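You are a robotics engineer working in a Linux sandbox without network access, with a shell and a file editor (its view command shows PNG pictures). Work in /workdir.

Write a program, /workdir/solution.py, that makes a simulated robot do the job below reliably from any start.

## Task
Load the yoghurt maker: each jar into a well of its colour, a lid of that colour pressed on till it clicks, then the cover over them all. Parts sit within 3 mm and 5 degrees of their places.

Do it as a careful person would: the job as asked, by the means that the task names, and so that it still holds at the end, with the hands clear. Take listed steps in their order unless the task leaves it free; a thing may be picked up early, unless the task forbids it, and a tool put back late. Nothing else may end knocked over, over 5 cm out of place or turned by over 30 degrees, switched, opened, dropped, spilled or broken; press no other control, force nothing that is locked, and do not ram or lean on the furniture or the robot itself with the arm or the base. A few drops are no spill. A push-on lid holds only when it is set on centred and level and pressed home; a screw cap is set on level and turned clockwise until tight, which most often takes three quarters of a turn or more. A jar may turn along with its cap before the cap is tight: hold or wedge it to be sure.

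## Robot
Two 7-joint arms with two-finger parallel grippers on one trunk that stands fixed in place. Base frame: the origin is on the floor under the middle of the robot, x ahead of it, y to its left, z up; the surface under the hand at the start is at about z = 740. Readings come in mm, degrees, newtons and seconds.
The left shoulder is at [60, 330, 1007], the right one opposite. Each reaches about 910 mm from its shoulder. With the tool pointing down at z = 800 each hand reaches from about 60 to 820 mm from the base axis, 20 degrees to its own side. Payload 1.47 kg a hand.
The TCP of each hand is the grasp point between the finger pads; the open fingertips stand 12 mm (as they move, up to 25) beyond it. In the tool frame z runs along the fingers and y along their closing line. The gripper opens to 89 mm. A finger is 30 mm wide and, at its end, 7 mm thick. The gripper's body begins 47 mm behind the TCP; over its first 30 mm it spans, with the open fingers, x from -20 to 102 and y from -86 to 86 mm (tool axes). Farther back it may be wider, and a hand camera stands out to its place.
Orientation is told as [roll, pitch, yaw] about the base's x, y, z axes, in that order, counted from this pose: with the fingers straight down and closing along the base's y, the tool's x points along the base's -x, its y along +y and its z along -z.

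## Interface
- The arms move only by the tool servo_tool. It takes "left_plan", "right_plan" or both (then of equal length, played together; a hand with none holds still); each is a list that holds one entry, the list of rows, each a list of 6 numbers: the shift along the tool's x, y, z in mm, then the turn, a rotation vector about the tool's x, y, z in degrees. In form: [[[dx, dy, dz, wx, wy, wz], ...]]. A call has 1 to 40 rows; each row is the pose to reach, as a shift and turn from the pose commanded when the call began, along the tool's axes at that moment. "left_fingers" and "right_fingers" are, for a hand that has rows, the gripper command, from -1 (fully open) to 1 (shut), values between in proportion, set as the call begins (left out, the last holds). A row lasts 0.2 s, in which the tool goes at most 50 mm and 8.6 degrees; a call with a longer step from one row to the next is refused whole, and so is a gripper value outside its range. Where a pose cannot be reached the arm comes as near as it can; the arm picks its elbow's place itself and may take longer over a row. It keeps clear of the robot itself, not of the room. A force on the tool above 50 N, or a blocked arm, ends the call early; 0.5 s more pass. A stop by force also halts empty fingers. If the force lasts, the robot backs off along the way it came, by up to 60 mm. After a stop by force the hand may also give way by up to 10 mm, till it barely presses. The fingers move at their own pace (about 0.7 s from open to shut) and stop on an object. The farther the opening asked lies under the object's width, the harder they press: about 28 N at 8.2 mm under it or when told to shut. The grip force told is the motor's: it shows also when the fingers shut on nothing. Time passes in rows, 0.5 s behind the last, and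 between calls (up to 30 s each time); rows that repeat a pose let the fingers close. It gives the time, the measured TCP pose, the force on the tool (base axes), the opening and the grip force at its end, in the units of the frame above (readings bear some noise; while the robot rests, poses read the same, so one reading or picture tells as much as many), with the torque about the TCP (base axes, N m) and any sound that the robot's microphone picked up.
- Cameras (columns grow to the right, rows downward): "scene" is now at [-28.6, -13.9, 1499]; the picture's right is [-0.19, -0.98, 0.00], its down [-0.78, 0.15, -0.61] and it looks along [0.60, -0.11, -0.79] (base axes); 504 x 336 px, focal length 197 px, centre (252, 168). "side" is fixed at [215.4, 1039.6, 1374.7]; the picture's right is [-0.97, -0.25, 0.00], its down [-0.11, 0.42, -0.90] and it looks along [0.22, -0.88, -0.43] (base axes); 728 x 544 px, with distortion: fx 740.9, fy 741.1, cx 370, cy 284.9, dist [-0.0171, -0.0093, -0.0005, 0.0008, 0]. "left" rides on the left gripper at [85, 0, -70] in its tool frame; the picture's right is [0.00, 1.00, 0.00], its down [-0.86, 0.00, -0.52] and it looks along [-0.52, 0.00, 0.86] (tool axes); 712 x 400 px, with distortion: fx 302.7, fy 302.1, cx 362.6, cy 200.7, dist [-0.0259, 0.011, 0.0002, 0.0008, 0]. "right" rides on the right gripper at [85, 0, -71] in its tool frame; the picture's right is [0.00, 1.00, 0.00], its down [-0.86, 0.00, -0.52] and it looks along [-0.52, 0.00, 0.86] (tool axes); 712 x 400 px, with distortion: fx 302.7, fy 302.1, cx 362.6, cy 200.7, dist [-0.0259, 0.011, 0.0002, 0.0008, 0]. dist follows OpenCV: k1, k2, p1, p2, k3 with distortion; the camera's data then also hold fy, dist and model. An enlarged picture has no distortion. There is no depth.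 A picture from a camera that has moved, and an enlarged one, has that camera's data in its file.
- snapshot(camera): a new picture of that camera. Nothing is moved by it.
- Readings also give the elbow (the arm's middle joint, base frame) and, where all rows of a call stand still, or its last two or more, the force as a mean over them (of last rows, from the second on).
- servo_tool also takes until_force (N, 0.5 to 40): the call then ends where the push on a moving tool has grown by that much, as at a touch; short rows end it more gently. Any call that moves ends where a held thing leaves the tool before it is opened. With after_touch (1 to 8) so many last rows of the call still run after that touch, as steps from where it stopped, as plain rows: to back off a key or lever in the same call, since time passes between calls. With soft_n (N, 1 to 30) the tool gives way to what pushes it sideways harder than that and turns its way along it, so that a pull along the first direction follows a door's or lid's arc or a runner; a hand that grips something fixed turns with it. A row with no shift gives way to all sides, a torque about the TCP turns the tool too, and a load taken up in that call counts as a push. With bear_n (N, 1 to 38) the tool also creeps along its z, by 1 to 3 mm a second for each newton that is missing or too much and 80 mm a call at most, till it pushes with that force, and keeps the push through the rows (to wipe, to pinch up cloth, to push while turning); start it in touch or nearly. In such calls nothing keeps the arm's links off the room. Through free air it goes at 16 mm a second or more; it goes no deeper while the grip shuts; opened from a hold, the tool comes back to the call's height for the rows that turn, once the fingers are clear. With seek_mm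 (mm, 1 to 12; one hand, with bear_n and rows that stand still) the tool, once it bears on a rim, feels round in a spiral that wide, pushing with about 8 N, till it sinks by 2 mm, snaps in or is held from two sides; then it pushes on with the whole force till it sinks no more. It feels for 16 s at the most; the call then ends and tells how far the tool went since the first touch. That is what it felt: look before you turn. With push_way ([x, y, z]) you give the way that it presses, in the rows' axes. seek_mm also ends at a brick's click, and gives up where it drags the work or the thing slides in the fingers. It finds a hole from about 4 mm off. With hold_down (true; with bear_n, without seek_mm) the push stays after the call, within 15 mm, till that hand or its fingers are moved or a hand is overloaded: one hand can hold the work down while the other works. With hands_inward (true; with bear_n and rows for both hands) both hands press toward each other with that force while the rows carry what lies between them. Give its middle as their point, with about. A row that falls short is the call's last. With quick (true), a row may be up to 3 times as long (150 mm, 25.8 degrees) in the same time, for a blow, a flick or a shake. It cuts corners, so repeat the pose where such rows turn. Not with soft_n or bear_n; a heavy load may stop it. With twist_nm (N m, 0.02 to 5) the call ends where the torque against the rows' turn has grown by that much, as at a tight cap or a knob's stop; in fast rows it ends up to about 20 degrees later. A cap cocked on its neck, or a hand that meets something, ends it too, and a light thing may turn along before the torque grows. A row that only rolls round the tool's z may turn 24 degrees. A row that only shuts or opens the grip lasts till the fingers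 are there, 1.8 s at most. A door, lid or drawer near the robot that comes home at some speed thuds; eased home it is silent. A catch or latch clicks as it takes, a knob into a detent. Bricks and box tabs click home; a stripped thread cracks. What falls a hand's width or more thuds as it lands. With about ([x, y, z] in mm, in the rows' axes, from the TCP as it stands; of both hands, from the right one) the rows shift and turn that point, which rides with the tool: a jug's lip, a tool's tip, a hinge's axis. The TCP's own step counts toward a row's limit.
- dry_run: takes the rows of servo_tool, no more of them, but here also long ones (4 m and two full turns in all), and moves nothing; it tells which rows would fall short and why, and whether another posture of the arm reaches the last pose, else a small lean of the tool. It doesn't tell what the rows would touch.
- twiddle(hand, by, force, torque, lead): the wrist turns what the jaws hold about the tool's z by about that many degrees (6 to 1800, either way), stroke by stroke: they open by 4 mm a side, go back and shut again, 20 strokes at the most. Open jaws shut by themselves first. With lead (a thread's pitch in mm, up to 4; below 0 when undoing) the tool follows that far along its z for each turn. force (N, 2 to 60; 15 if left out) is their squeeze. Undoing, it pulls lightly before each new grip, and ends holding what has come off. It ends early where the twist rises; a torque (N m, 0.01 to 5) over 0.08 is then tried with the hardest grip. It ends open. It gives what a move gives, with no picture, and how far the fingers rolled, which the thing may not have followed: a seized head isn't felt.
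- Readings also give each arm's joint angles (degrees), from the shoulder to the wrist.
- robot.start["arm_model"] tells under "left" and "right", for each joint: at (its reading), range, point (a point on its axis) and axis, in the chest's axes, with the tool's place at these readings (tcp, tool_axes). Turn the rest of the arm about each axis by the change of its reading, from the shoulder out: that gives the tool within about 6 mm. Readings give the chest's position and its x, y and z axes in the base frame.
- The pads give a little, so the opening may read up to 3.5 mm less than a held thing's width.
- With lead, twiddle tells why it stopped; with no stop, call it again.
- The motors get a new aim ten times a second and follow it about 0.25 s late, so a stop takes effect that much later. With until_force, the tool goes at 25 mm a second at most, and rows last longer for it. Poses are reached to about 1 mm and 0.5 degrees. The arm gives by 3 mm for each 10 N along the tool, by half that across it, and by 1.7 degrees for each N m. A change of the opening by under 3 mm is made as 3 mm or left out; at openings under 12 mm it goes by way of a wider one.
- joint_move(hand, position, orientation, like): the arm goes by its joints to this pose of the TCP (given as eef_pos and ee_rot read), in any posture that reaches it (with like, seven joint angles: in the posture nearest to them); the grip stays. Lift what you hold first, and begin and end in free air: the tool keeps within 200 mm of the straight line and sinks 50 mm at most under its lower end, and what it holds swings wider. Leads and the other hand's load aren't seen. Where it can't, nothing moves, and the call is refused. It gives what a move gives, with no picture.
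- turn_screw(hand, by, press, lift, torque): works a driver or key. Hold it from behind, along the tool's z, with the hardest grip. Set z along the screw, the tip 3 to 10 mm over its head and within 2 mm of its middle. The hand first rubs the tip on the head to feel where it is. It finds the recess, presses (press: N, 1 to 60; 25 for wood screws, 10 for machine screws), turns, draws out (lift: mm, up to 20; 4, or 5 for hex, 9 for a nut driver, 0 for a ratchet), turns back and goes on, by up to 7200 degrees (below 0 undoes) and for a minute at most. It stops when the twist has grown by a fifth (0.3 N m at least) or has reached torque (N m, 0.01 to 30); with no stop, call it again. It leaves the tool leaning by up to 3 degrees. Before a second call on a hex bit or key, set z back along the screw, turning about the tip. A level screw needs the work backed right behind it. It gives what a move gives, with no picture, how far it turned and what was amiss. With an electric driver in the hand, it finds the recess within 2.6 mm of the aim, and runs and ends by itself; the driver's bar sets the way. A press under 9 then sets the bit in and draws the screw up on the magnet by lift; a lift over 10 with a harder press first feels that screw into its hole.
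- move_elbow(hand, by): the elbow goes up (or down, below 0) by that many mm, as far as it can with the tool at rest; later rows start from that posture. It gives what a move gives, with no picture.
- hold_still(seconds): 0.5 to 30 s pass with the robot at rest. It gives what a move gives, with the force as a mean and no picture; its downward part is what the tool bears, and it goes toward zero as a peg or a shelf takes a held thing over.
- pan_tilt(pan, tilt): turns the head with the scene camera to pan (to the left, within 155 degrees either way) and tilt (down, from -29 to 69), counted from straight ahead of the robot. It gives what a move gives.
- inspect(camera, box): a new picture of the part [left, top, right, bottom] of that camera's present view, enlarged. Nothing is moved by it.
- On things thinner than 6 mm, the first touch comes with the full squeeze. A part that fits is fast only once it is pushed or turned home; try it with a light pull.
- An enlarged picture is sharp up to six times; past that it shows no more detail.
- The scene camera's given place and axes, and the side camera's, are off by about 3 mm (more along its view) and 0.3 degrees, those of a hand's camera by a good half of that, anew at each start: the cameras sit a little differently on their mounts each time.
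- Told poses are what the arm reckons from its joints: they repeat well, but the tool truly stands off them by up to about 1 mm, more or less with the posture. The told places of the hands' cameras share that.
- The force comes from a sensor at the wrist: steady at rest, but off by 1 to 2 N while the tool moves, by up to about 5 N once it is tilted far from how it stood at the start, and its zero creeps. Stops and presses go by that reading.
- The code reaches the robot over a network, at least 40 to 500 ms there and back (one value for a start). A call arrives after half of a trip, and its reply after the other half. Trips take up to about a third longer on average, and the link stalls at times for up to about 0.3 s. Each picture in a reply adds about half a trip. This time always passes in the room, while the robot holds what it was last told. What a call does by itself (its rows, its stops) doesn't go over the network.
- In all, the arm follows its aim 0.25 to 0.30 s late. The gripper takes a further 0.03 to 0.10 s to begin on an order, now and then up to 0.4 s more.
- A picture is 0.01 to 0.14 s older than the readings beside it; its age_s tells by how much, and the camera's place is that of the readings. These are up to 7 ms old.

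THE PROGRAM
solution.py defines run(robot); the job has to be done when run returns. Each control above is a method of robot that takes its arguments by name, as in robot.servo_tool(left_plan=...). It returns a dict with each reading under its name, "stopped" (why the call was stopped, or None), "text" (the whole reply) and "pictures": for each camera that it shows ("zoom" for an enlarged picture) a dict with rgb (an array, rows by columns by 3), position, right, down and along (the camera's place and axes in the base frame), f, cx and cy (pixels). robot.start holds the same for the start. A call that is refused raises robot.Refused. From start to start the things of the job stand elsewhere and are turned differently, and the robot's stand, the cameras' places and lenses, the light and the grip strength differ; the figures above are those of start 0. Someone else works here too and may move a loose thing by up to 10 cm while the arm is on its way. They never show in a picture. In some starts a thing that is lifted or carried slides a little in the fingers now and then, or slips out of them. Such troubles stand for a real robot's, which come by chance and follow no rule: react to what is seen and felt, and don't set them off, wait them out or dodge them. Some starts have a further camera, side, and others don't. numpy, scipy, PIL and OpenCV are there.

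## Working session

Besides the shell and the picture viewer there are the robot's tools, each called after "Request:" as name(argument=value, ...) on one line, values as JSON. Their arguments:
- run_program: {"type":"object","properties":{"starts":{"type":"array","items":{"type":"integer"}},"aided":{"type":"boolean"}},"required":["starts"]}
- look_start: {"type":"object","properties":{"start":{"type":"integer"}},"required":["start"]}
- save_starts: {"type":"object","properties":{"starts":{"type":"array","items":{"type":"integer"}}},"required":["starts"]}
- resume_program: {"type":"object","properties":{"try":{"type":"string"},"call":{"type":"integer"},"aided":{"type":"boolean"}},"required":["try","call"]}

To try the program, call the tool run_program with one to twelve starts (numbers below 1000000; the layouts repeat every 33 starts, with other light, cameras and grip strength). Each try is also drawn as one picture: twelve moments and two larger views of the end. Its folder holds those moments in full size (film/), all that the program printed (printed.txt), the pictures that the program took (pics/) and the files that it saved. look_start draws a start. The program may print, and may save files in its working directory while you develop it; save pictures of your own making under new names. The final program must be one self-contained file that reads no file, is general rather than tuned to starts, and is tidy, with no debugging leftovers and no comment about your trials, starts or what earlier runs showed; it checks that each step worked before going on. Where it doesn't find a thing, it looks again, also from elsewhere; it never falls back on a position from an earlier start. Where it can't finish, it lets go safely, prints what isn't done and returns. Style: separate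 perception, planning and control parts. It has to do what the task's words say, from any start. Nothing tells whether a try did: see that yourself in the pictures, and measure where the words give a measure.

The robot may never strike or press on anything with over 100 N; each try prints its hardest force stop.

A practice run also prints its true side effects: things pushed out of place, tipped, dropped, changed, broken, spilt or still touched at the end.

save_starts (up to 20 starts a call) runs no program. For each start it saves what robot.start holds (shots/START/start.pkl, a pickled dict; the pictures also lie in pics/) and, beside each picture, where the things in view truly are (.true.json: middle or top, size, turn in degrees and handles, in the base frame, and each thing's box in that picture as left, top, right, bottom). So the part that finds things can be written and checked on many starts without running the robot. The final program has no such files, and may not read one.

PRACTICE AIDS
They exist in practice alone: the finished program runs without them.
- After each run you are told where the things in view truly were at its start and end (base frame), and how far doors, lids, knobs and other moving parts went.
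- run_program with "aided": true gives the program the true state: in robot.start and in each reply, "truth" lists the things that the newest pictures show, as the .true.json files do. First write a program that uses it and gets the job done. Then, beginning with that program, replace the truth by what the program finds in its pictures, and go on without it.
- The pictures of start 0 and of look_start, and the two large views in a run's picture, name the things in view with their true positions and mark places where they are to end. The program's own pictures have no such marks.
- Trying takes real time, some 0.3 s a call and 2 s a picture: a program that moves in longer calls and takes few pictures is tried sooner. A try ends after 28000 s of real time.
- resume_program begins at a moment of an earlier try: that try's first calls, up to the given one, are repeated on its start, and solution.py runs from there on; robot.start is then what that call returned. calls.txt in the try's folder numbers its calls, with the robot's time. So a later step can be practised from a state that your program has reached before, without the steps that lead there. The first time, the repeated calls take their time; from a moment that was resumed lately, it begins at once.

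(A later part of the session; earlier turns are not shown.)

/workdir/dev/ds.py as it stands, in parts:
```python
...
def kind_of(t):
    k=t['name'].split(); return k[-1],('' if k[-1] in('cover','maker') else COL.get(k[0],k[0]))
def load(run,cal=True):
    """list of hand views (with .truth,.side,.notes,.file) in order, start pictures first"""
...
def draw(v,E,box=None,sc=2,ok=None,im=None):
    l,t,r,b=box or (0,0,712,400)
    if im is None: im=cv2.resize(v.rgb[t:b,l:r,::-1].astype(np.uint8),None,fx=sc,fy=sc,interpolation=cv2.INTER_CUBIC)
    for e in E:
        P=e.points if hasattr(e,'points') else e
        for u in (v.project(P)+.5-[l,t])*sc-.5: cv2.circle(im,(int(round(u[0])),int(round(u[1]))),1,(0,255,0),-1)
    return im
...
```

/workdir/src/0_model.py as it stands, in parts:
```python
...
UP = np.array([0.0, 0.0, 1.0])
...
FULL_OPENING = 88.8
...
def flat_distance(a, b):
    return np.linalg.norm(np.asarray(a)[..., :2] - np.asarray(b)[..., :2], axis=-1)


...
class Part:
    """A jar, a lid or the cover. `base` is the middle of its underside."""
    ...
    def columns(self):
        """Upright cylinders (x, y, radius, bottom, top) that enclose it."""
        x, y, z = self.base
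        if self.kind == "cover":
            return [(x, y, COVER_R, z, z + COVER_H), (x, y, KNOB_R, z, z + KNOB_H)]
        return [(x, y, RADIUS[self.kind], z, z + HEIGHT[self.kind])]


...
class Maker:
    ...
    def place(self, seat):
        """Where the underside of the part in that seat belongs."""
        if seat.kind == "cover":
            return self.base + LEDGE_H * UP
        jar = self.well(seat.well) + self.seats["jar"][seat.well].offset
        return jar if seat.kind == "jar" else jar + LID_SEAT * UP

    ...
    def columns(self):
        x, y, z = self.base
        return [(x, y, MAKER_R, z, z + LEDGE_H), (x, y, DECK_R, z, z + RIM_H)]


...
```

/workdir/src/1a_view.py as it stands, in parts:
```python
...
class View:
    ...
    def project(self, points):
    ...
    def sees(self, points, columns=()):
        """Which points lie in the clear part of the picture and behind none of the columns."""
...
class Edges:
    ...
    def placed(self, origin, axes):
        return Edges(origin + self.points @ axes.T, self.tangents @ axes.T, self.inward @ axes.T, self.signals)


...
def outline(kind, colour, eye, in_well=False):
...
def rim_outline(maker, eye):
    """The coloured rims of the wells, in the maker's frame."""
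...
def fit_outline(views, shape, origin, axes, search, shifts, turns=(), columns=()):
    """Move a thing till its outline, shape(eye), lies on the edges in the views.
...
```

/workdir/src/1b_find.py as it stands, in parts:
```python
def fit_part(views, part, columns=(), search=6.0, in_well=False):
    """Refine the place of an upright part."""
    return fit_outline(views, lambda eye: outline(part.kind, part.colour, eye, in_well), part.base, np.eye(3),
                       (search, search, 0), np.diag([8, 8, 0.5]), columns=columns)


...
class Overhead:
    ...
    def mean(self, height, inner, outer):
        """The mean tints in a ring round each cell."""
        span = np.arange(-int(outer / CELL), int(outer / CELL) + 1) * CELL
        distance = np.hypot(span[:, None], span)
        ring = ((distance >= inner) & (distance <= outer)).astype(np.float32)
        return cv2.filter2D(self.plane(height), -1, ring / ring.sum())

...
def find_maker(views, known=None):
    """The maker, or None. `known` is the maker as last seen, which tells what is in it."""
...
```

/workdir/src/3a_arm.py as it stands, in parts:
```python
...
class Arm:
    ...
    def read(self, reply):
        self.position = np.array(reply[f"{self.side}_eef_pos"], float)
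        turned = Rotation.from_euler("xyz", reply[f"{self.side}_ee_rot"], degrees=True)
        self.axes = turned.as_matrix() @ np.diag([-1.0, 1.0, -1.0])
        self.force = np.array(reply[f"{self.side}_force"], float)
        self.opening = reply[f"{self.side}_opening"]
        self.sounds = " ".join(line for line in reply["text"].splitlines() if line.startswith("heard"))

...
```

```bash
cd /workdir; python3 dev/lg.py runs/013_start1 185 280 | grep -v "left_fingers': -1.0\|right_fingers': -1.0" | cut -c1-200 | head -70
```

```text
185 servo r 3 {} t 340.9 [584.  -30.9 847.5] [   0.5    0.  -150.3] F [ 0.4 -0.4 -1.6] o 51.5 g 28.2 
186 servo r 23 {'until_force': 9.0} t 345.4 [584.9 -30.9 831.8] [   0.4    0.  -150.3] F [ 0.2 -0.6  0.3] o 51.5 g 27.9 stopped in row 20 (right hand): the force on the tool changed by as mu
   note seat yellow jar of well 2 True -1.2 [ 0.2 -0.6  0.3]
187 servo r 4 {'right_fingers': -0.35} t 346.9 [584.6 -30.8 831.6] [   0.     0.3 -150.3] F [ 0.3 -0.5  0.1] o 60.0 g 0.0 
188 servo r 6 {} t 348.8 [584.1 -31.2 843.7] [   0.     0.3 -150.3] F [ 0.3 -0.4 -0.1] o 60.0 g 0.0 
189 servo r 4 {} t 350.3 [584.  -31.  882.2] [  -0.3    0.  -150.2] F [ 0.2 -0.6 -0.3] o 60.0 g 0.1 
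190 snapshot right 223_right.png
191 servo r 11 {'right_fingers': -0.55} t 357.2 [464.7  74.5 804. ] [   0.4   -0.2 -134.6] F [ 0.1 -0.8 -0.1] o 68.8 g 0.0 
192 snapshot right 225_right.png
193 servo r 3 {} t 358.7 [463.5  73.9 801.4] [   0.4   -0.2 -134.6] F [ 0.4 -0.7  0.1] o 68.8 g 0.1 
194 servo r 12 {'until_force': 6.0} t 361.7 [464.1  73.7 765.8] [   0.4   -0.2 -134.6] F [-0.1 -0.5  0. ] o 68.8 g 0.1 
195 snapshot right 229_right.png
196 servo r 4 {'right_fingers': 1.0} t 363.4 [464.4  74.  766. ] [   0.3   -0.1 -134.6] F [ 0.3 -0.1  1.7] o 56.0 g 27.7 
197 snapshot right 231_right.png
198 servo r 8 {} t 366.1 [463.2  74.  890.8] [   0.4   -0.1 -134.6] F [ 0.2 -0.6  0. ] o 56.0 g 27.6 
199 servo r 18 {} t 370.4 [ 645.7 -164.8  887.6] [   0.1    0.1 -164.1] F [ 0.5 -0.6 -0.1] o 56.0 g 28.0 
200 snapshot right 234_right.png
201 servo r 4 {} t 372.2 [ 647.1 -162.1  883.9] [   0.1    0.1 -164.1] F [ 0.4 -0.9  0.1] o 56.0 g 27.6 
202 servo r 5 {'until_force': 6.0} t 373.9 [ 647.4 -162.1  874.5] [   0.1    0.1 -164.1] F [ 0.3 -0.5  0. ] o 56.0 g 28.0 
203 snapshot right 237_right.png
204 servo r 4 {} t 375.6 [ 647.4 -162.3  872.4] [   0.7    0.3 -164.1] F [ 0.3 -0.6 -0.1] o 56.0 g 27.9 
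205 servo r 22 {'until_force': 7.0} t 379.9 [ 648.  -162.3  858.8] [   0.7    0.3 -164.1] F [-0.3 -0.9  1. ] o 56.0 g 28.1 stopped in row 19 (right hand): the force on the tool changed by as mu
   note seat red lid of well 5 True -0.3 [-0.3 -0.9  1. ]
206 servo r 4 {} t 381.4 [ 648.6 -162.2  858.6] [   0.2    0.5 -164.1] F [-1.9 -1.7  8. ] o 56.0 g 27.9 
207 servo r 4 {} t 382.9 [ 648.7 -162.1  858.4] [   0.2    0.4 -164.1] F [-5.9 -3.  14.4] o 56.0 g 28.1 
208 servo r 4 {} t 384.4 [ 648.5 -162.2  857.3] [   0.1    0.5 -164. ] F [-8.  -3.7 18.8] o 56.0 g 27.1  heard: snap
   note press True [-8.  -3.7 18.8] [ 0.5  0.1 -1.5]
209 servo r 6 {} t 386.2 [ 647.5 -161.9  856.8] [   0.1    0.2 -164.1] F [ 0.9 -1.1  0. ] o 56.0 g 28.0 
210 servo r 4 {'right_fingers': -0.44} t 387.9 [ 647.5 -162.   856.8] [   0.1    0.2 -164.1] F [ 0.6 -0.7  0. ] o 64.0 g 0.2 
211 servo r 6 {} t 389.8 [ 647.5 -162.3  869.8] [   0.1    0.2 -164.1] F [ 0.5 -0.5 -0.4] o 64.0 g 0.0 
212 servo r 4 {} t 391.2 [ 647.6 -162.3  897.9] [   0.1    0.2 -164.1] F [ 0.2 -0.4 -0.2] o 64.0 g 0.1 
213 snapshot right 248_right.png
214 servo r 17 {'right_fingers': -0.55} t 398.6 [415.9 184.  804.5] [  -0.1    0.  -124.4] F [ 0.5 -0.8  0. ] o 68.8 g 0.0 
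215 snapshot right 250_right.png
216 servo r 3 {} t 400.1 [413.8 185.1 801.7] [   0.6   -0.2 -124.4] F [ 0.4 -0.8  0. ] o 68.8 g 0.1 
217 servo r 12 {'until_force': 6.0} t 403.2 [414.5 183.9 765.5] [   0.6   -0.2 -124.4] F [ 0.3 -0.7  0.2] o 68.8 g 0.0 
218 snapshot right 254_right.png
   note Setback: the yellow lid is no longer where it was
219 servo r 22 {} t 408.5 [ 358.4 -420.6 1078.5] [  0.2   0.2 179.7] F [ 0.  -0.6 -0.1] o 69.1 g 0.0 
221 snapshot left 257_left.png
223 snapshot left 259_left.png
225 snapshot left 261_left.png
227 snapshot left 263_left.png
229 snapshot left 265_left.png
231 snapshot left 268_left.png
232 servo l 7 {} t 423.6 [ 359.7  419.5 1076.8] [   0.     0.3 -179.9] F [0.  0.  0.1] o 88.8 g 0.1 
234 snapshot right 271_right.png
236 snapshot right 273_right.png
238 snapshot right 275_right.png
240 snapshot right 277_right.png
242 snapshot right 279_right.png
243 servo r 7 {} t 437.2 [ 358.3 -420.4 1078.6] [  0.1   0.3 179.8] F [ 0.5 -0.7 -0.2] o 88.8 g 0.1 
244 servo l 15 {'left_fingers': -0.55} t 446.1 [443.1  -8.8 810.6] [ -0.1  15.3 138.8] F [-0.1  0.2 -0.6] o 68.8 g 0.0 
245 snapshot left 283_left.png
246 servo l 4 {} t 447.7 [441.7  -9.7 803.8] [  0.6  15.1 138.4] F [ 0.1  0.1 -0.7] o 68.8 g 0.1 
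247 servo l 12 {'until_force': 6.0} t 450.8 [441.7  -9.8 767.9] [  0.6  15.1 138.5] F [ 0.1  0.  -0.5] o 68.8 g 0.0 
248 snapshot left 286_left.png
   note Setback: the blue lid is no longer where it was
249 servo l 18 {} t 455.4 [ 360.5  421.5 1075.6] [  0.2   0.2 179.8] F [ 0.   0.  -0.1] o 68.8 g 0.1 
251 snapshot left 289_left.png
253 snapshot left 291_left.png
255 snapshot left 293_left.png
257 snapshot left 295_left.png
259 snapshot left 297_left.png
261 snapshot left 299_left.png
262 servo l 7 {} t 470.6 [ 360.   421.  1075.7] [  0.1   0.2 179.6] F [-0.2  0.1  0. ] o 88.8 g 0.1 
264 snapshot right 303_right.png
266 snapshot right 305_right.png
268 snapshot right 307_right.png
270 snapshot right 309_right.png
```

```bash
cd /workdir; cat > dev/t6.py <<'E'
exec(open('/workdir/dev/ds.py').read())
def tpart(t):
    k,c=kind_of(t); ce=np.array(t['centre'],float); h={'jar':32,'lid':7.3,'cover':56}[k]
    return Part(k,c,ce-[0,0,h])
def show(run,nums,out='dev/t.png',box=(156,60,556,400),sc=2):
    V=load(run); ims=[]
    for v in V:
        if int(v.file.split('/')[-1].split('_')[0]) in nums:
            P=[tpart(t) for t in v.truth if kind_of(t)[0]!='maker']
            p=min(P,key=lambda p:np.linalg.norm(p.base+[0,0,15]-v.tool_position))
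            cols=[c for q in P if q is not p for c in q.columns()]
            f=fit_part([v],p,cols); print(v.file,p,p.base,f.origin-p.base,round(f.support,2),f.count,v.camera.shift)
            E=outline(p.kind,p.colour,v.eye-p.base).placed(p.base,np.eye(3)); E=E[v.sees(E.points,cols)]
            ims.append(draw(v,[E],box,sc))
    while len(ims)%2: ims.append(ims[0]*0)
    cv2.imwrite(out,np.vstack([np.hstack(ims[i:i+2]) for i in range(0,len(ims),2)]))
if __name__=='__main__': show(sys.argv[1],list(map(int,sys.argv[2:])))
E
python3 dev/t6.py runs/013_start1 229 254 286 234
```

```text
runs/013_start1/pics/229_right.png red lid [464.   74.  739.7] [-2.31  0.78 -0.04] 1.0 56 [-2.55 -0.63  5.61]
runs/013_start1/pics/234_right.png red lid [ 646.  -165.   861.7] [-1.72  1.94 -0.53] 0.98 41 [-2.55 -0.63  5.61]
runs/013_start1/pics/254_right.png yellow lid [414.  185.  739.7] [-1.48  0.38 -0.38] 1.0 57 [-2.55 -0.63  5.61]
runs/013_start1/pics/286_left.png blue lid [443.  -11.  739.7] [-0.49  0.69 -0.55] 0.96 53 [-0.95  0.52 -1.14]
```

View /workdir/dev/t.png

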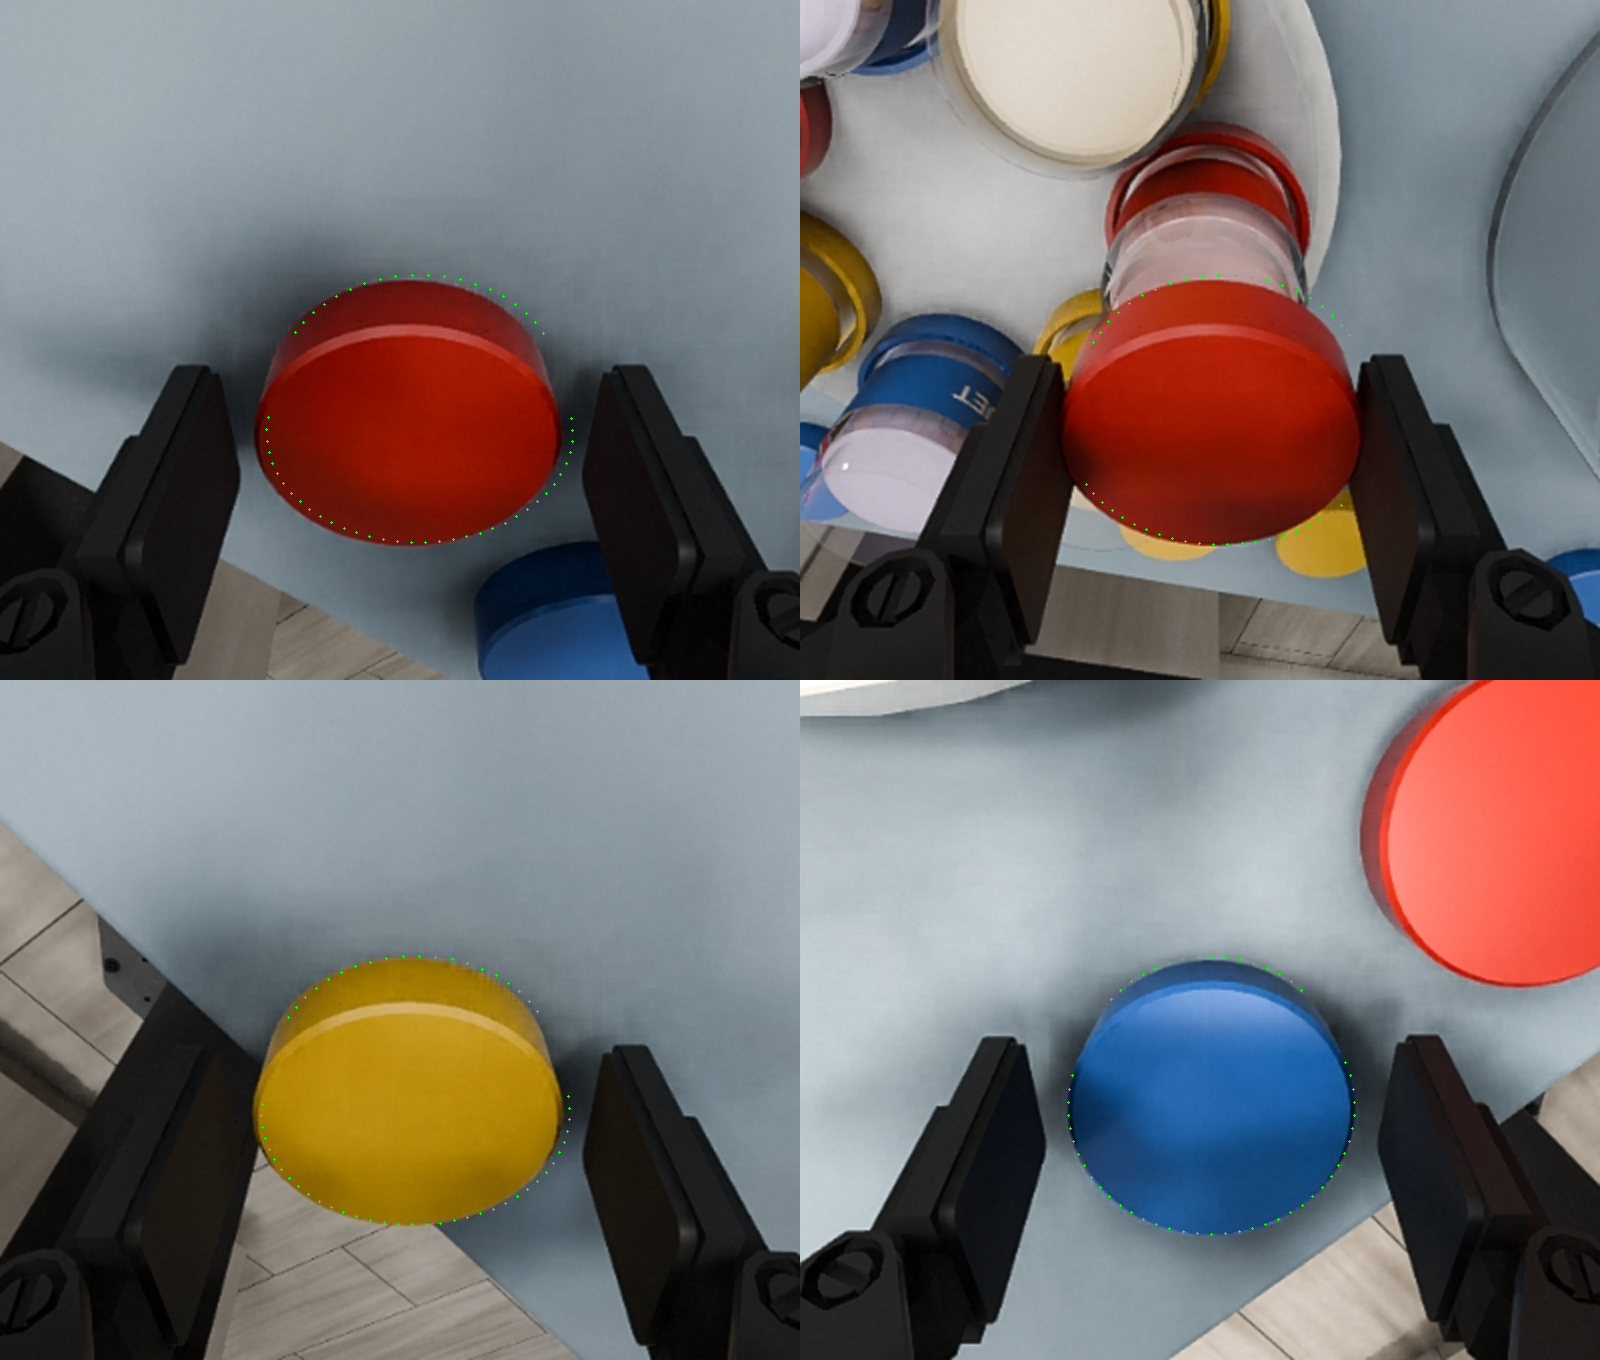

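```bash
cd /workdir; cat > dev/t7.py <<'E'
exec(open('/workdir/dev/t6.py').read().split("if __name__")[0])
def tmaker(v,run_truth):
    T={}
    m=[t for t in v.truth if kind_of(t)[0]=='maker']
    if not m: return None
    m=m[0]; base=np.array(m['centre'],float); base[2]=740
    mk=Maker(base,run_truth.yaw,run_truth.colours)
    for t in v.truth:
        k,c=kind_of(t)
        if k in('jar','lid'):
            p=tpart(t)
            for s in mk.seats[k]:
                if np.linalg.norm(mk.place(s)-p.base)<4: s.filled=True
    return mk
if __name__=='__main__':
  for run in sys.argv[1:]:
    V=load(run); first=V[2:13]
    for v in first: v.opening=FULL_OPENING
    m0=find_maker(first); print(run,m0.base,m0.yaw,V[0].camera.shift,V[1].camera.shift)
    rows=[]
    for v in V:
        if v.opening>88 or v.opening<10: continue
        mk=tmaker(v,m0)
        if not mk or flat_distance(mk.base,v.tool_position)>110: continue
        P=[tpart(t) for t in v.truth if kind_of(t)[0] not in('maker','cover')]
        cols=[c for p in P for c in p.columns()]
        axes=Rotation.from_euler("z",mk.yaw,degrees=True).as_matrix()
        f=fit_outline([v],lambda eye:rim_outline(mk,eye),mk.base,axes,(6,6,0),np.diag([8,8,8]),3*UP,cols)
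        g=fit_outline([v],lambda eye:rim_outline(mk,eye),mk.base,axes,(6,6,0),np.diag([8,8,.3]),3*UP,cols)
        n=sum(s.filled for s in mk.seats['jar']); nl=sum(s.filled for s in mk.seats['lid'])
        rows.append((v.side=='left',n,nl,*(f.origin-mk.base),f.support,f.count,*(g.origin-mk.base)[:2],g.support))
    R=np.array(rows)
    for side in (1,0):
        for lo,hi in ((0,2),(3,5),(6,7)):
            S=R[(R[:,0]==side)&(R[:,1]>=lo)&(R[:,1]<=hi)]
            if len(S): print('  ','RL'[side],lo,hi,len(S),'mean',S[:,3:].mean(0),'sd',S[:,3:6].std(0),S[:,8:10].std(0))
E
python3 dev/t7.py runs/013_start[1234]
```

```text
runs/013_start1 [630.   -87.35 740.5 ] 25.744470744850823 [-0.95  0.52 -1.14] [-2.55 -0.63  5.61]
   L 0 2 3 mean [  0.17   0.42  -1.1    0.88 202.33   0.64   0.84   0.83] sd [0.12 0.06 0.13] [0.13 0.06]
   L 3 5 5 mean [-0.04  0.69  0.09  0.9  89.6   0.    0.74  0.89] sd [0.22 0.21 0.31] [0.25 0.17]
   L 6 7 1 mean [ 0.04  0.51  0.07  0.92 93.    0.05  0.51  0.92] sd [0. 0. 0.] [0. 0.]
   R 0 2 5 mean [ -1.86   1.5   -0.09   0.83 135.4   -1.85   1.51   0.82] sd [0.29 0.42 0.18] [0.32 0.43]
   R 3 5 4 mean [ -1.28   1.91  -0.05   0.87 136.75  -1.27   1.93   0.86] sd [0.44 0.61 0.11] [0.44 0.62]
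   R 6 7 6 mean [-1.38  1.81  0.78  0.93 55.83 -1.66  1.81  0.92] sd [0.19 0.4  0.34] [0.25 0.55]
runs/013_start2 [ 639.36 -187.32  741.2 ] 25.645577769933055 [0.47 0.75 1.  ] [0.17 0.73 1.06]
   L 0 2 2 mean [  0.29  -0.22  -1.61   0.87 216.     0.51  -0.23   0.81] sd [0.05 0.03 0.12] [0.   0.05]
   L 3 5 4 mean [ 0.21 -0.91 -0.84  0.84 92.75  0.49 -0.85  0.82] sd [0.08 0.43 0.36] [0.16 0.37]
   R 0 2 6 mean [ -0.44   1.61  -0.3    0.87 183.5   -0.33   1.55   0.87] sd [0.09 0.1  0.23] [0.15 0.11]
   R 3 5 3 mean [ -0.38   1.37   0.31   0.84 116.33  -0.57   1.51   0.83] sd [0.08 0.15 0.4 ] [0.28 0.06]
runs/013_start3 [ 570.7  -241.53  740.52] 25.721931356874016 [-0.47 -1.21 -0.97] [ 0.49 -0.2   0.93]
   R 0 2 8 mean [ -2.6   -0.12   1.05   0.85 199.75  -2.82   0.08   0.82] sd [0.31 0.71 0.27] [0.28 0.9 ]
   R 3 5 9 mean [ -2.15   0.16   0.8    0.85 119.    -2.49   0.15   0.81] sd [0.23 0.64 0.77] [0.52 0.69]
   R 6 7 1 mean [-2.52  0.57  1.41  0.89 84.   -3.13  0.74  0.69] sd [0. 0. 0.] [0. 0.]
runs/013_start4 [578.7  -89.32 738.19] 25.826189172910986 [ 0.32  0.29 -1.36] [-0.4  -0.05  3.57]
   L 0 2 2 mean [  0.84   2.14   0.08   0.83 197.     0.81   2.13   0.82] sd [0.19 0.07 0.1 ] [0.15 0.08]
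   L 3 5 9 mean [  0.89   2.49   0.11   0.82 105.44   0.85   2.52   0.82] sd [0.11 0.26 0.28] [0.14 0.25]
   L 6 7 6 mean [ 1.05  2.56  0.74  0.89 51.17  0.96  2.68  0.89] sd [0.19 0.19 0.22] [0.32 0.25]
   R 0 2 6 mean [ -2.21  -1.11  -0.07   0.83 214.17  -2.18  -1.11   0.84] sd [0.24 0.11 0.34] [0.15 0.07]
   R 6 7 15 mean [-1.49 -1.49  0.73  0.9  51.33 -1.53 -1.61  0.89] sd [0.56 0.49 0.27] [0.75 0.6 ]
```

```bash
cd /workdir; grep -B6 "slipped" /tmp/l3.txt /tmp/l4.txt | cut -c1-230; cat > dev/slip.py <<'E'
import pickle,sys,numpy as np
for run in sys.argv[1:]:
    L=pickle.load(open(run+'/log.pkl','rb'))
    for i,l in enumerate(L):
        if l[0]=='note' and 'slipped' in l[2][0]:
            print(run,l[2][0]); kind='lid' if 'lid' in l[2][0] else 'jar' if 'jar' in l[2][0] else 'cover'
            j=i-1
            while L[j][0]!='servo_tool': j-=1
            s='left' if 'left_plan' in L[j][1] else 'right'
            k=j
            while not(L[k][0]=='servo_tool' and L[k][1].get(s+'_fingers')==1): k-=1
            p=np.array(L[k][2][s+'_eef_pos'])
            T=[t for t in L[k][2]['truth'] if t['name'].endswith(kind)]
            t0=min(T,key=lambda t:np.linalg.norm(np.array(t['centre'])-p)); others=[t['centre'] for t in T if t is not t0]
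            for m in range(k,min(i+6,len(L))):
                if L[m][0]=='note': continue
                r=L[m][2]; T=[t for t in r.get('truth',[]) if t['name']==t0['name'] and all(np.linalg.norm(np.subtract(t['centre'],o))>3 for o in others)]
                if L[m][0]=='servo_tool' or m>i: print('  ',r.get('time_s'),r.get(s+'_eef_pos'),r.get(s+'_opening'),r.get(s+'_grip_force'),[(t['centre'],t['tilt'],t['yaw']) for t in T],[x for x in r['text'].splitlines() if x.startswith('heard') or x.startswith('stopped')])
E
python3 dev/slip.py runs/013_start[34]
```

```text
/tmp/l3.txt-112 servo r 14 {'until_force': 6.0} t 205.9 [650.9 120.6 792.9] [   0.    24.9 -137.5] F [-0.4  0.2 -0.4] o 65.3 g 0.0 
/tmp/l3.txt-113 snapshot right 139_right.png
/tmp/l3.txt-114 servo r 3 {} t 207.3 [653.2 117.8 791.6] [  -0.2   25.4 -137.7] F [-0.3  0.5 -0.6] o 65.3 g 0.1 
/tmp/l3.txt-115 servo r 4 {'right_fingers': 1.0} t 209.0 [653.  118.1 791.9] [  -0.3   25.4 -137.7] F [-0.5  0.6 -0.6] o 51.2 g 27.8 
/tmp/l3.txt-116 snapshot right 142_right.png
/tmp/l3.txt-117 servo r 7 {} t 211.1 [653.3 118.2 900.6] [   0.2   25.4 -137.4] F [-0.4  0.3 -0.4] o 0.0 g 15.2 stopped in row 6 (right hand): the held thing left the tool; the comma
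/tmp/l3.txt:   note Setback: the blue jar slipped out of the fingers
--
/tmp/l3.txt-212 servo r 4 {} t 354.2 [381.6  99.  837.9] [   0.     0.1 -126.4] F [-0.1 -0.1 -0.2] o 64.7 g 0.0 
/tmp/l3.txt-213 servo r 14 {'until_force': 6.0} t 357.7 [381.4 100.1 791.8] [   0.     0.1 -126.4] F [-0.1  0.  -0.1] o 64.7 g 0.1 
/tmp/l3.txt-214 snapshot right 250_right.png
/tmp/l3.txt-215 servo r 4 {'right_fingers': 1.0} t 359.8 [381.7 100.  792. ] [   0.     0.1 -126.4] F [-0.4  0.  -0.1] o 51.5 g 28.2 
/tmp/l3.txt-216 snapshot right 252_right.png
/tmp/l3.txt-217 servo r 7 {} t 361.5 [381.1  99.  886. ] [   0.     0.3 -126.5] F [-0.1  0.  -0.2] o 0.0 g 16.2 stopped in row 5 (right hand): the held thing left the tool; the comma
/tmp/l3.txt:   note Setback: the yellow jar slipped out of the fingers
--
/tmp/l4.txt-254 servo l 4 {} t 490.1 [407.7  80.7 799. ] [  0.2   0.1 144. ] F [-0.4 -0.7 -0.1] o 68.8 g 0.2 
/tmp/l4.txt-255 servo l 12 {'until_force': 6.0} t 493.2 [407.1  80.7 762.5] [  0.2   0.1 144. ] F [-0.1 -0.9  0. ] o 68.8 g 0.1 
/tmp/l4.txt-256 snapshot left 296_left.png
/tmp/l4.txt-257 servo l 4 {'left_fingers': 1.0} t 495.1 [407.2  80.9 762.9] [ -0.3  -0.1 144.4] F [-0.1 -0.7  0.1] o 55.9 g 28.1 
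/tmp/l4.txt-258 snapshot left 298_left.png
/tmp/l4.txt-259 servo l 7 {} t 497.3 [407.6  80.6 851.3] [  0.2   0.  144.3] F [ 0.1 -0.9  0.2] o 0.0 g 22.4 stopped in row 5 (left hand): the held thing left the tool; the comman
/tmp/l4.txt:   note Setback: the red lid slipped out of the fingers
runs/013_start3 Setback: the blue jar slipped out of the fingers
   209.0 [653.0, 118.1, 791.9] 51.2 27.8 [([657.0, 122.0, 772.0], 0, 51.0)] []
   211.1 [653.3, 118.2, 900.6] 0.0 15.2 [([646.0, 59.0, 766.0], 90, -11.0)] ['stopped in row 6 (right hand): the held thing left the tool; the commanded pose is now the measured one']
   216.0 [359.8, -420.3, 1077.1] 0.0 15.1 [([646.0, 59.0, 766.0], 90, -11.0)] []
   218.6 [359.7, -420.2, 1077.0] 0.0 15.1 [([646.0, 59.0, 766.0], 90, -11.0)] []
   None None None None [([646.0, 59.0, 766.0], 90, -11.0)] []
   220.5 [359.7, -420.1, 1076.9] 0.0 15.6 [([646.0, 59.0, 766.0], 90, -11.0)] []
   None None None None [([646.0, 59.0, 766.0], 90, -11.0)] []
runs/013_start3 Setback: the yellow jar slipped out of the fingers
   359.8 [381.7, 100.0, 792.0] 51.5 28.2 [([382.0, 100.0, 772.0], 0, 58.0)] []
   361.5 [381.1, 99.0, 886.0] 0.0 16.2 [([373.0, 91.0, 772.0], 0, 50.0)] ['stopped in row 5 (right hand): the held thing left the tool; the commanded pose is now the measured one']
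   366.0 [360.8, -420.4, 1077.4] 0.0 17.3 [([373.0, 91.0, 772.0], 0, 50.0)] []
   368.7 [360.8, -420.2, 1077.3] 0.0 16.4 [([373.0, 91.0, 772.0], 0, 50.0)] []
   None None None None [([373.0, 91.0, 772.0], 0, 50.0)] []
   370.5 [360.8, -420.1, 1077.3] 0.0 17.3 [([373.0, 91.0, 772.0], 0, 50.0)] []
   None None None None [([373.0, 91.0, 772.0], 0, 50.0)] []
runs/013_start4 Setback: the red lid slipped out of the fingers
   495.1 [407.2, 80.9, 762.9] 55.9 28.1 [([408.0, 80.0, 748.0], 0, 32.0)] []
   497.3 [407.6, 80.6, 851.3] 0.0 22.4 [([400.0, 73.0, 747.0], 0, 35.0)] ['stopped in row 5 (left hand): the held thing left the tool; the commanded pose is now the measured one']
   501.3 [360.0, 420.0, 1077.0] 0.0 22.6 [([400.0, 73.0, 747.0], 0, 35.0)] []
   504.0 [620.4, 299.7, 1074.8] 88.9 0.0 [([400.0, 73.0, 747.0], 0, 35.0)] []
   None None None None [([400.0, 73.0, 747.0], 0, 35.0)] []
   506.1 [619.8, 189.7, 1074.6] 88.9 0.1 [([400.0, 73.0, 747.0], 0, 35.0)] []
   None None None None [([400.0, 73.0, 747.0], 0, 35.0)] []
```

```bash
cd /workdir; cat > dev/t8.py <<'E'
exec(open('/workdir/dev/t6.py').read().split("if __name__")[0])
ims=[]
for run,lo,hi in (('runs/012_start99',190,216),('runs/013_start3',143,172)):
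    for v in load(run):
        n=int(v.file.split('/')[-1].split('_')[0])
        if not lo<=n<=hi: continue
        for t in v.truth:
            if t.get('tilt',0)>60:
                c=np.array(t['centre'],float); u=v.project(c); d=np.linalg.norm(c-v.eye)
                if 60<u[0]<650 and 50<u[1]<350 and v.sees(c[None])[0]:
                    im=cv2.getRectSubPix(v.rgb,(100,100),tuple(map(float,u)))[:,:,::-1].astype(np.uint8)
                    im=cv2.resize(im,(320,320),interpolation=cv2.INTER_CUBIC); cv2.putText(im,f'{n} {d:.0f}',(5,15),0,.5,(0,0,0)); ims.append(im)
while len(ims)%4: ims.append(ims[0]*0)
cv2.imwrite('dev/t.png',np.vstack([np.hstack(ims[i:i+4]) for i in range(0,len(ims),4)]))
E
python3 dev/t8.py
```

```text
(no output)
```

View /workdir/dev/t.png

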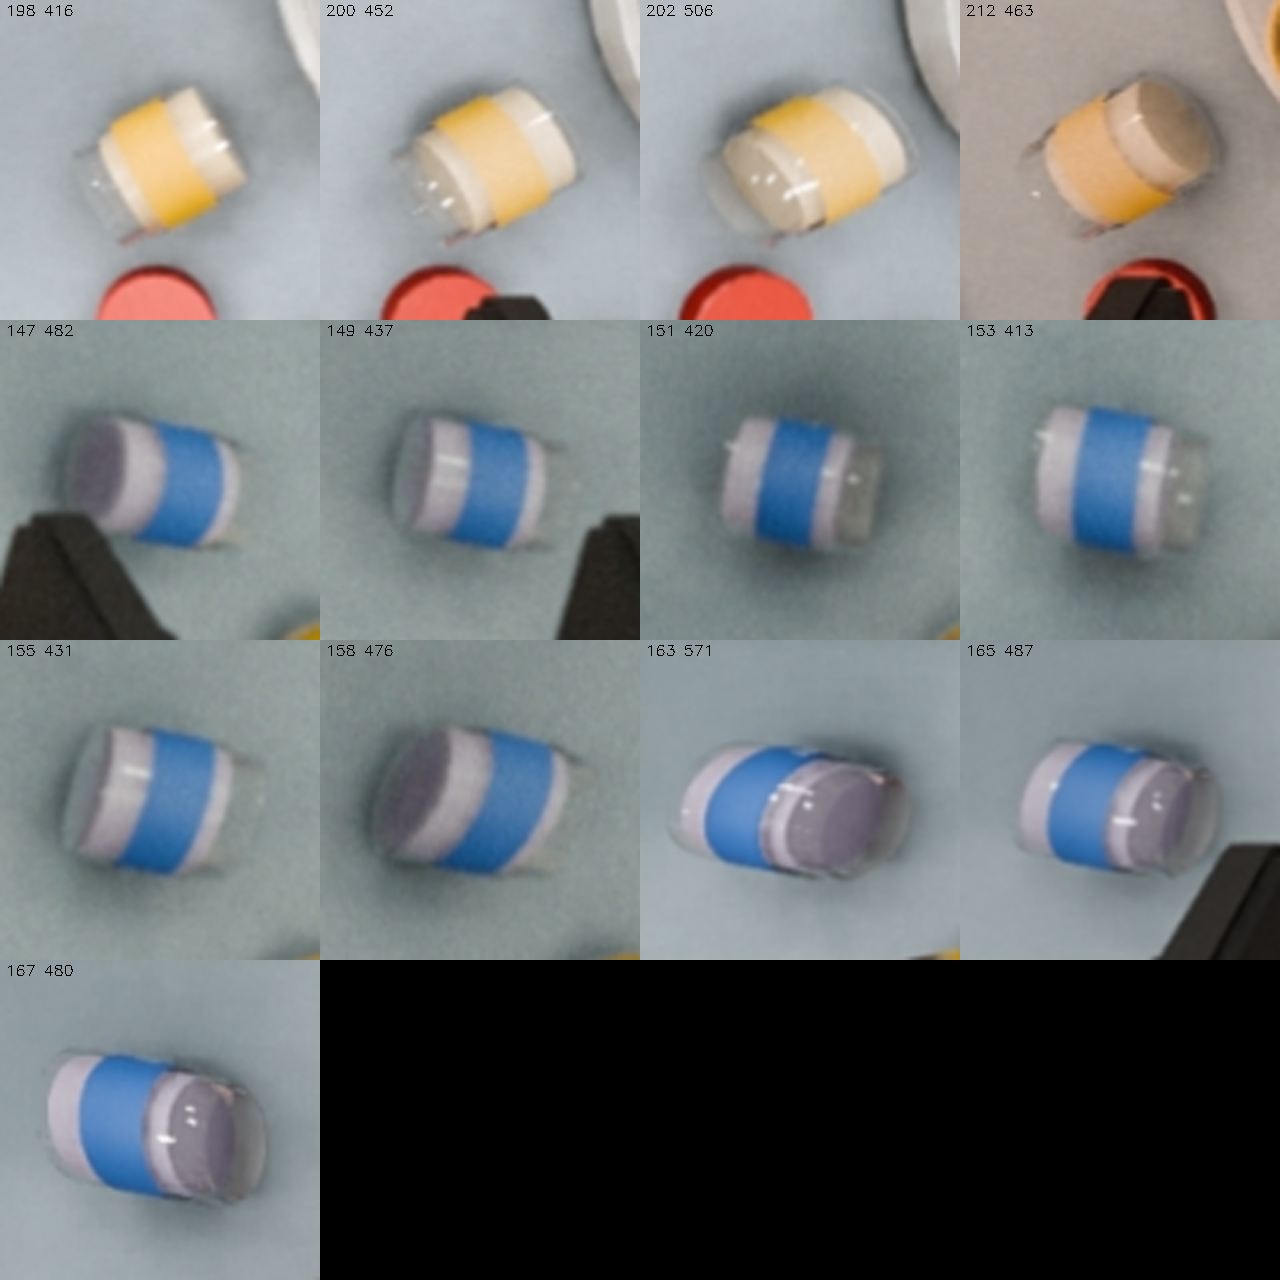

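```bash
cd /workdir; python3 dev/t6.py runs/013_start2 187 223 230 234
```

```text
runs/013_start2/pics/187_left.png blue jar [717. 181. 740.] [1.09 0.5  0.06] 0.55 33 [0.47 0.75 1.  ]
runs/013_start2/pics/223_left.png blue jar [717. 182. 740.] [0.83 0.28 0.05] 0.65 30 [0.47 0.75 1.  ]
runs/013_start2/pics/230_left.png blue jar [ 707. -157.  786.] [ 0.85 -1.39  0.02] 0.41 20 [0.47 0.75 1.  ]
runs/013_start2/pics/234_left.png blue jar [ 707. -157.  789.] [ 0.53 -1.19  0.02] 0.41 20 [0.47 0.75 1.  ]
```

View /workdir/dev/t.png

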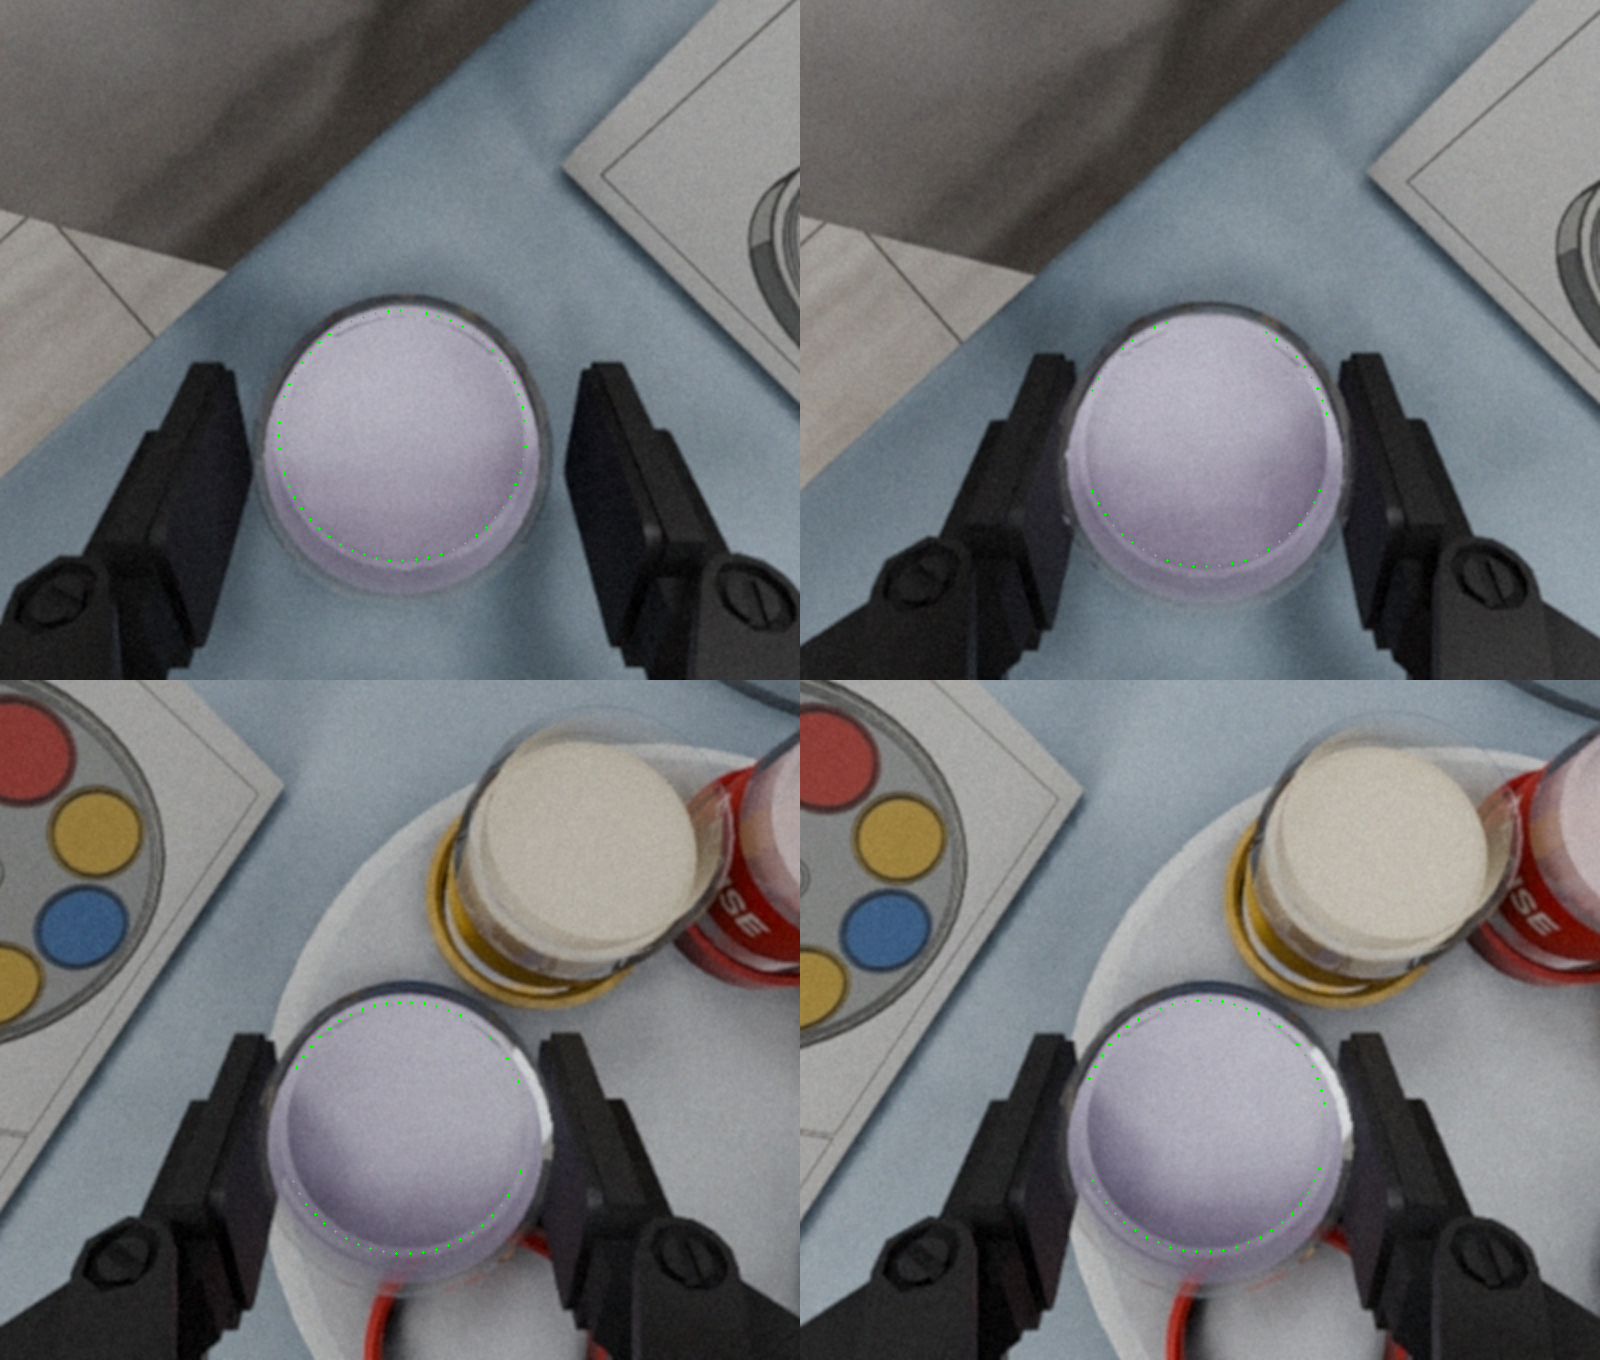

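```bash
cd /workdir; cat > dev/t9.py <<'E'
exec(open('/workdir/dev/t6.py').read().split("if __name__")[0])
S=[]
for run in ['runs/012_start99']+sorted(glob.glob('runs/013*')):
    for v in load(run)[:90]:
        if v.opening>88 or v.opening<10: continue
        P=[tpart(t) for t in v.truth if kind_of(t)[0]=='jar' and t['tilt']<3]
        if not P: continue
        p=min(P,key=lambda p:flat_distance(p.base,v.tool_position))
        if flat_distance(p.base,v.tool_position)>25 or abs(p.base[2]-740)>1 or v.opening<60: continue
        e=v.eye-p.base; S.append((np.hypot(*e[:2]),e[2],v,p))
S.sort(key=lambda s:s[0]); print(np.round([s[0] for s in S]))
pick=[S[i] for i in (0,1,2,3,4,6,8,10,12,14,18,30)]
ims=[]
for a,h,v,p in pick:
    c=v.project(p.base+50*UP); im=cv2.getRectSubPix(v.rgb,(200,200),tuple(map(float,c)))[:,:,::-1].astype(np.uint8)
    im=cv2.resize(im,(400,400),interpolation=cv2.INTER_CUBIC); cv2.putText(im,f'{a:.0f} {h:.0f}',(5,15),0,.5,(0,0,255)); ims.append(im)
cv2.imwrite('dev/t.png',np.vstack([np.hstack(ims[i:i+4]) for i in range(0,len(ims),4)]))
E
python3 dev/t9.py
```

```text
[20. 20. 23. 24. 43. 43. 61. 61. 62. 62. 68. 68. 69. 69. 69. 69. 69. 69. 70. 70. 70. 70. 76. 76. 77. 77. 77. 78. 81. 82. 82. 82. 83. 83. 83. 83. 83. 83. 83. 83. 83. 83. 83. 83. 83. 84. 84.
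 84. 84. 84. 84. 84. 84. 84. 84. 84. 84. 84. 84. 85. 85. 85. 85. 85. 85. 86. 86. 87.]
```

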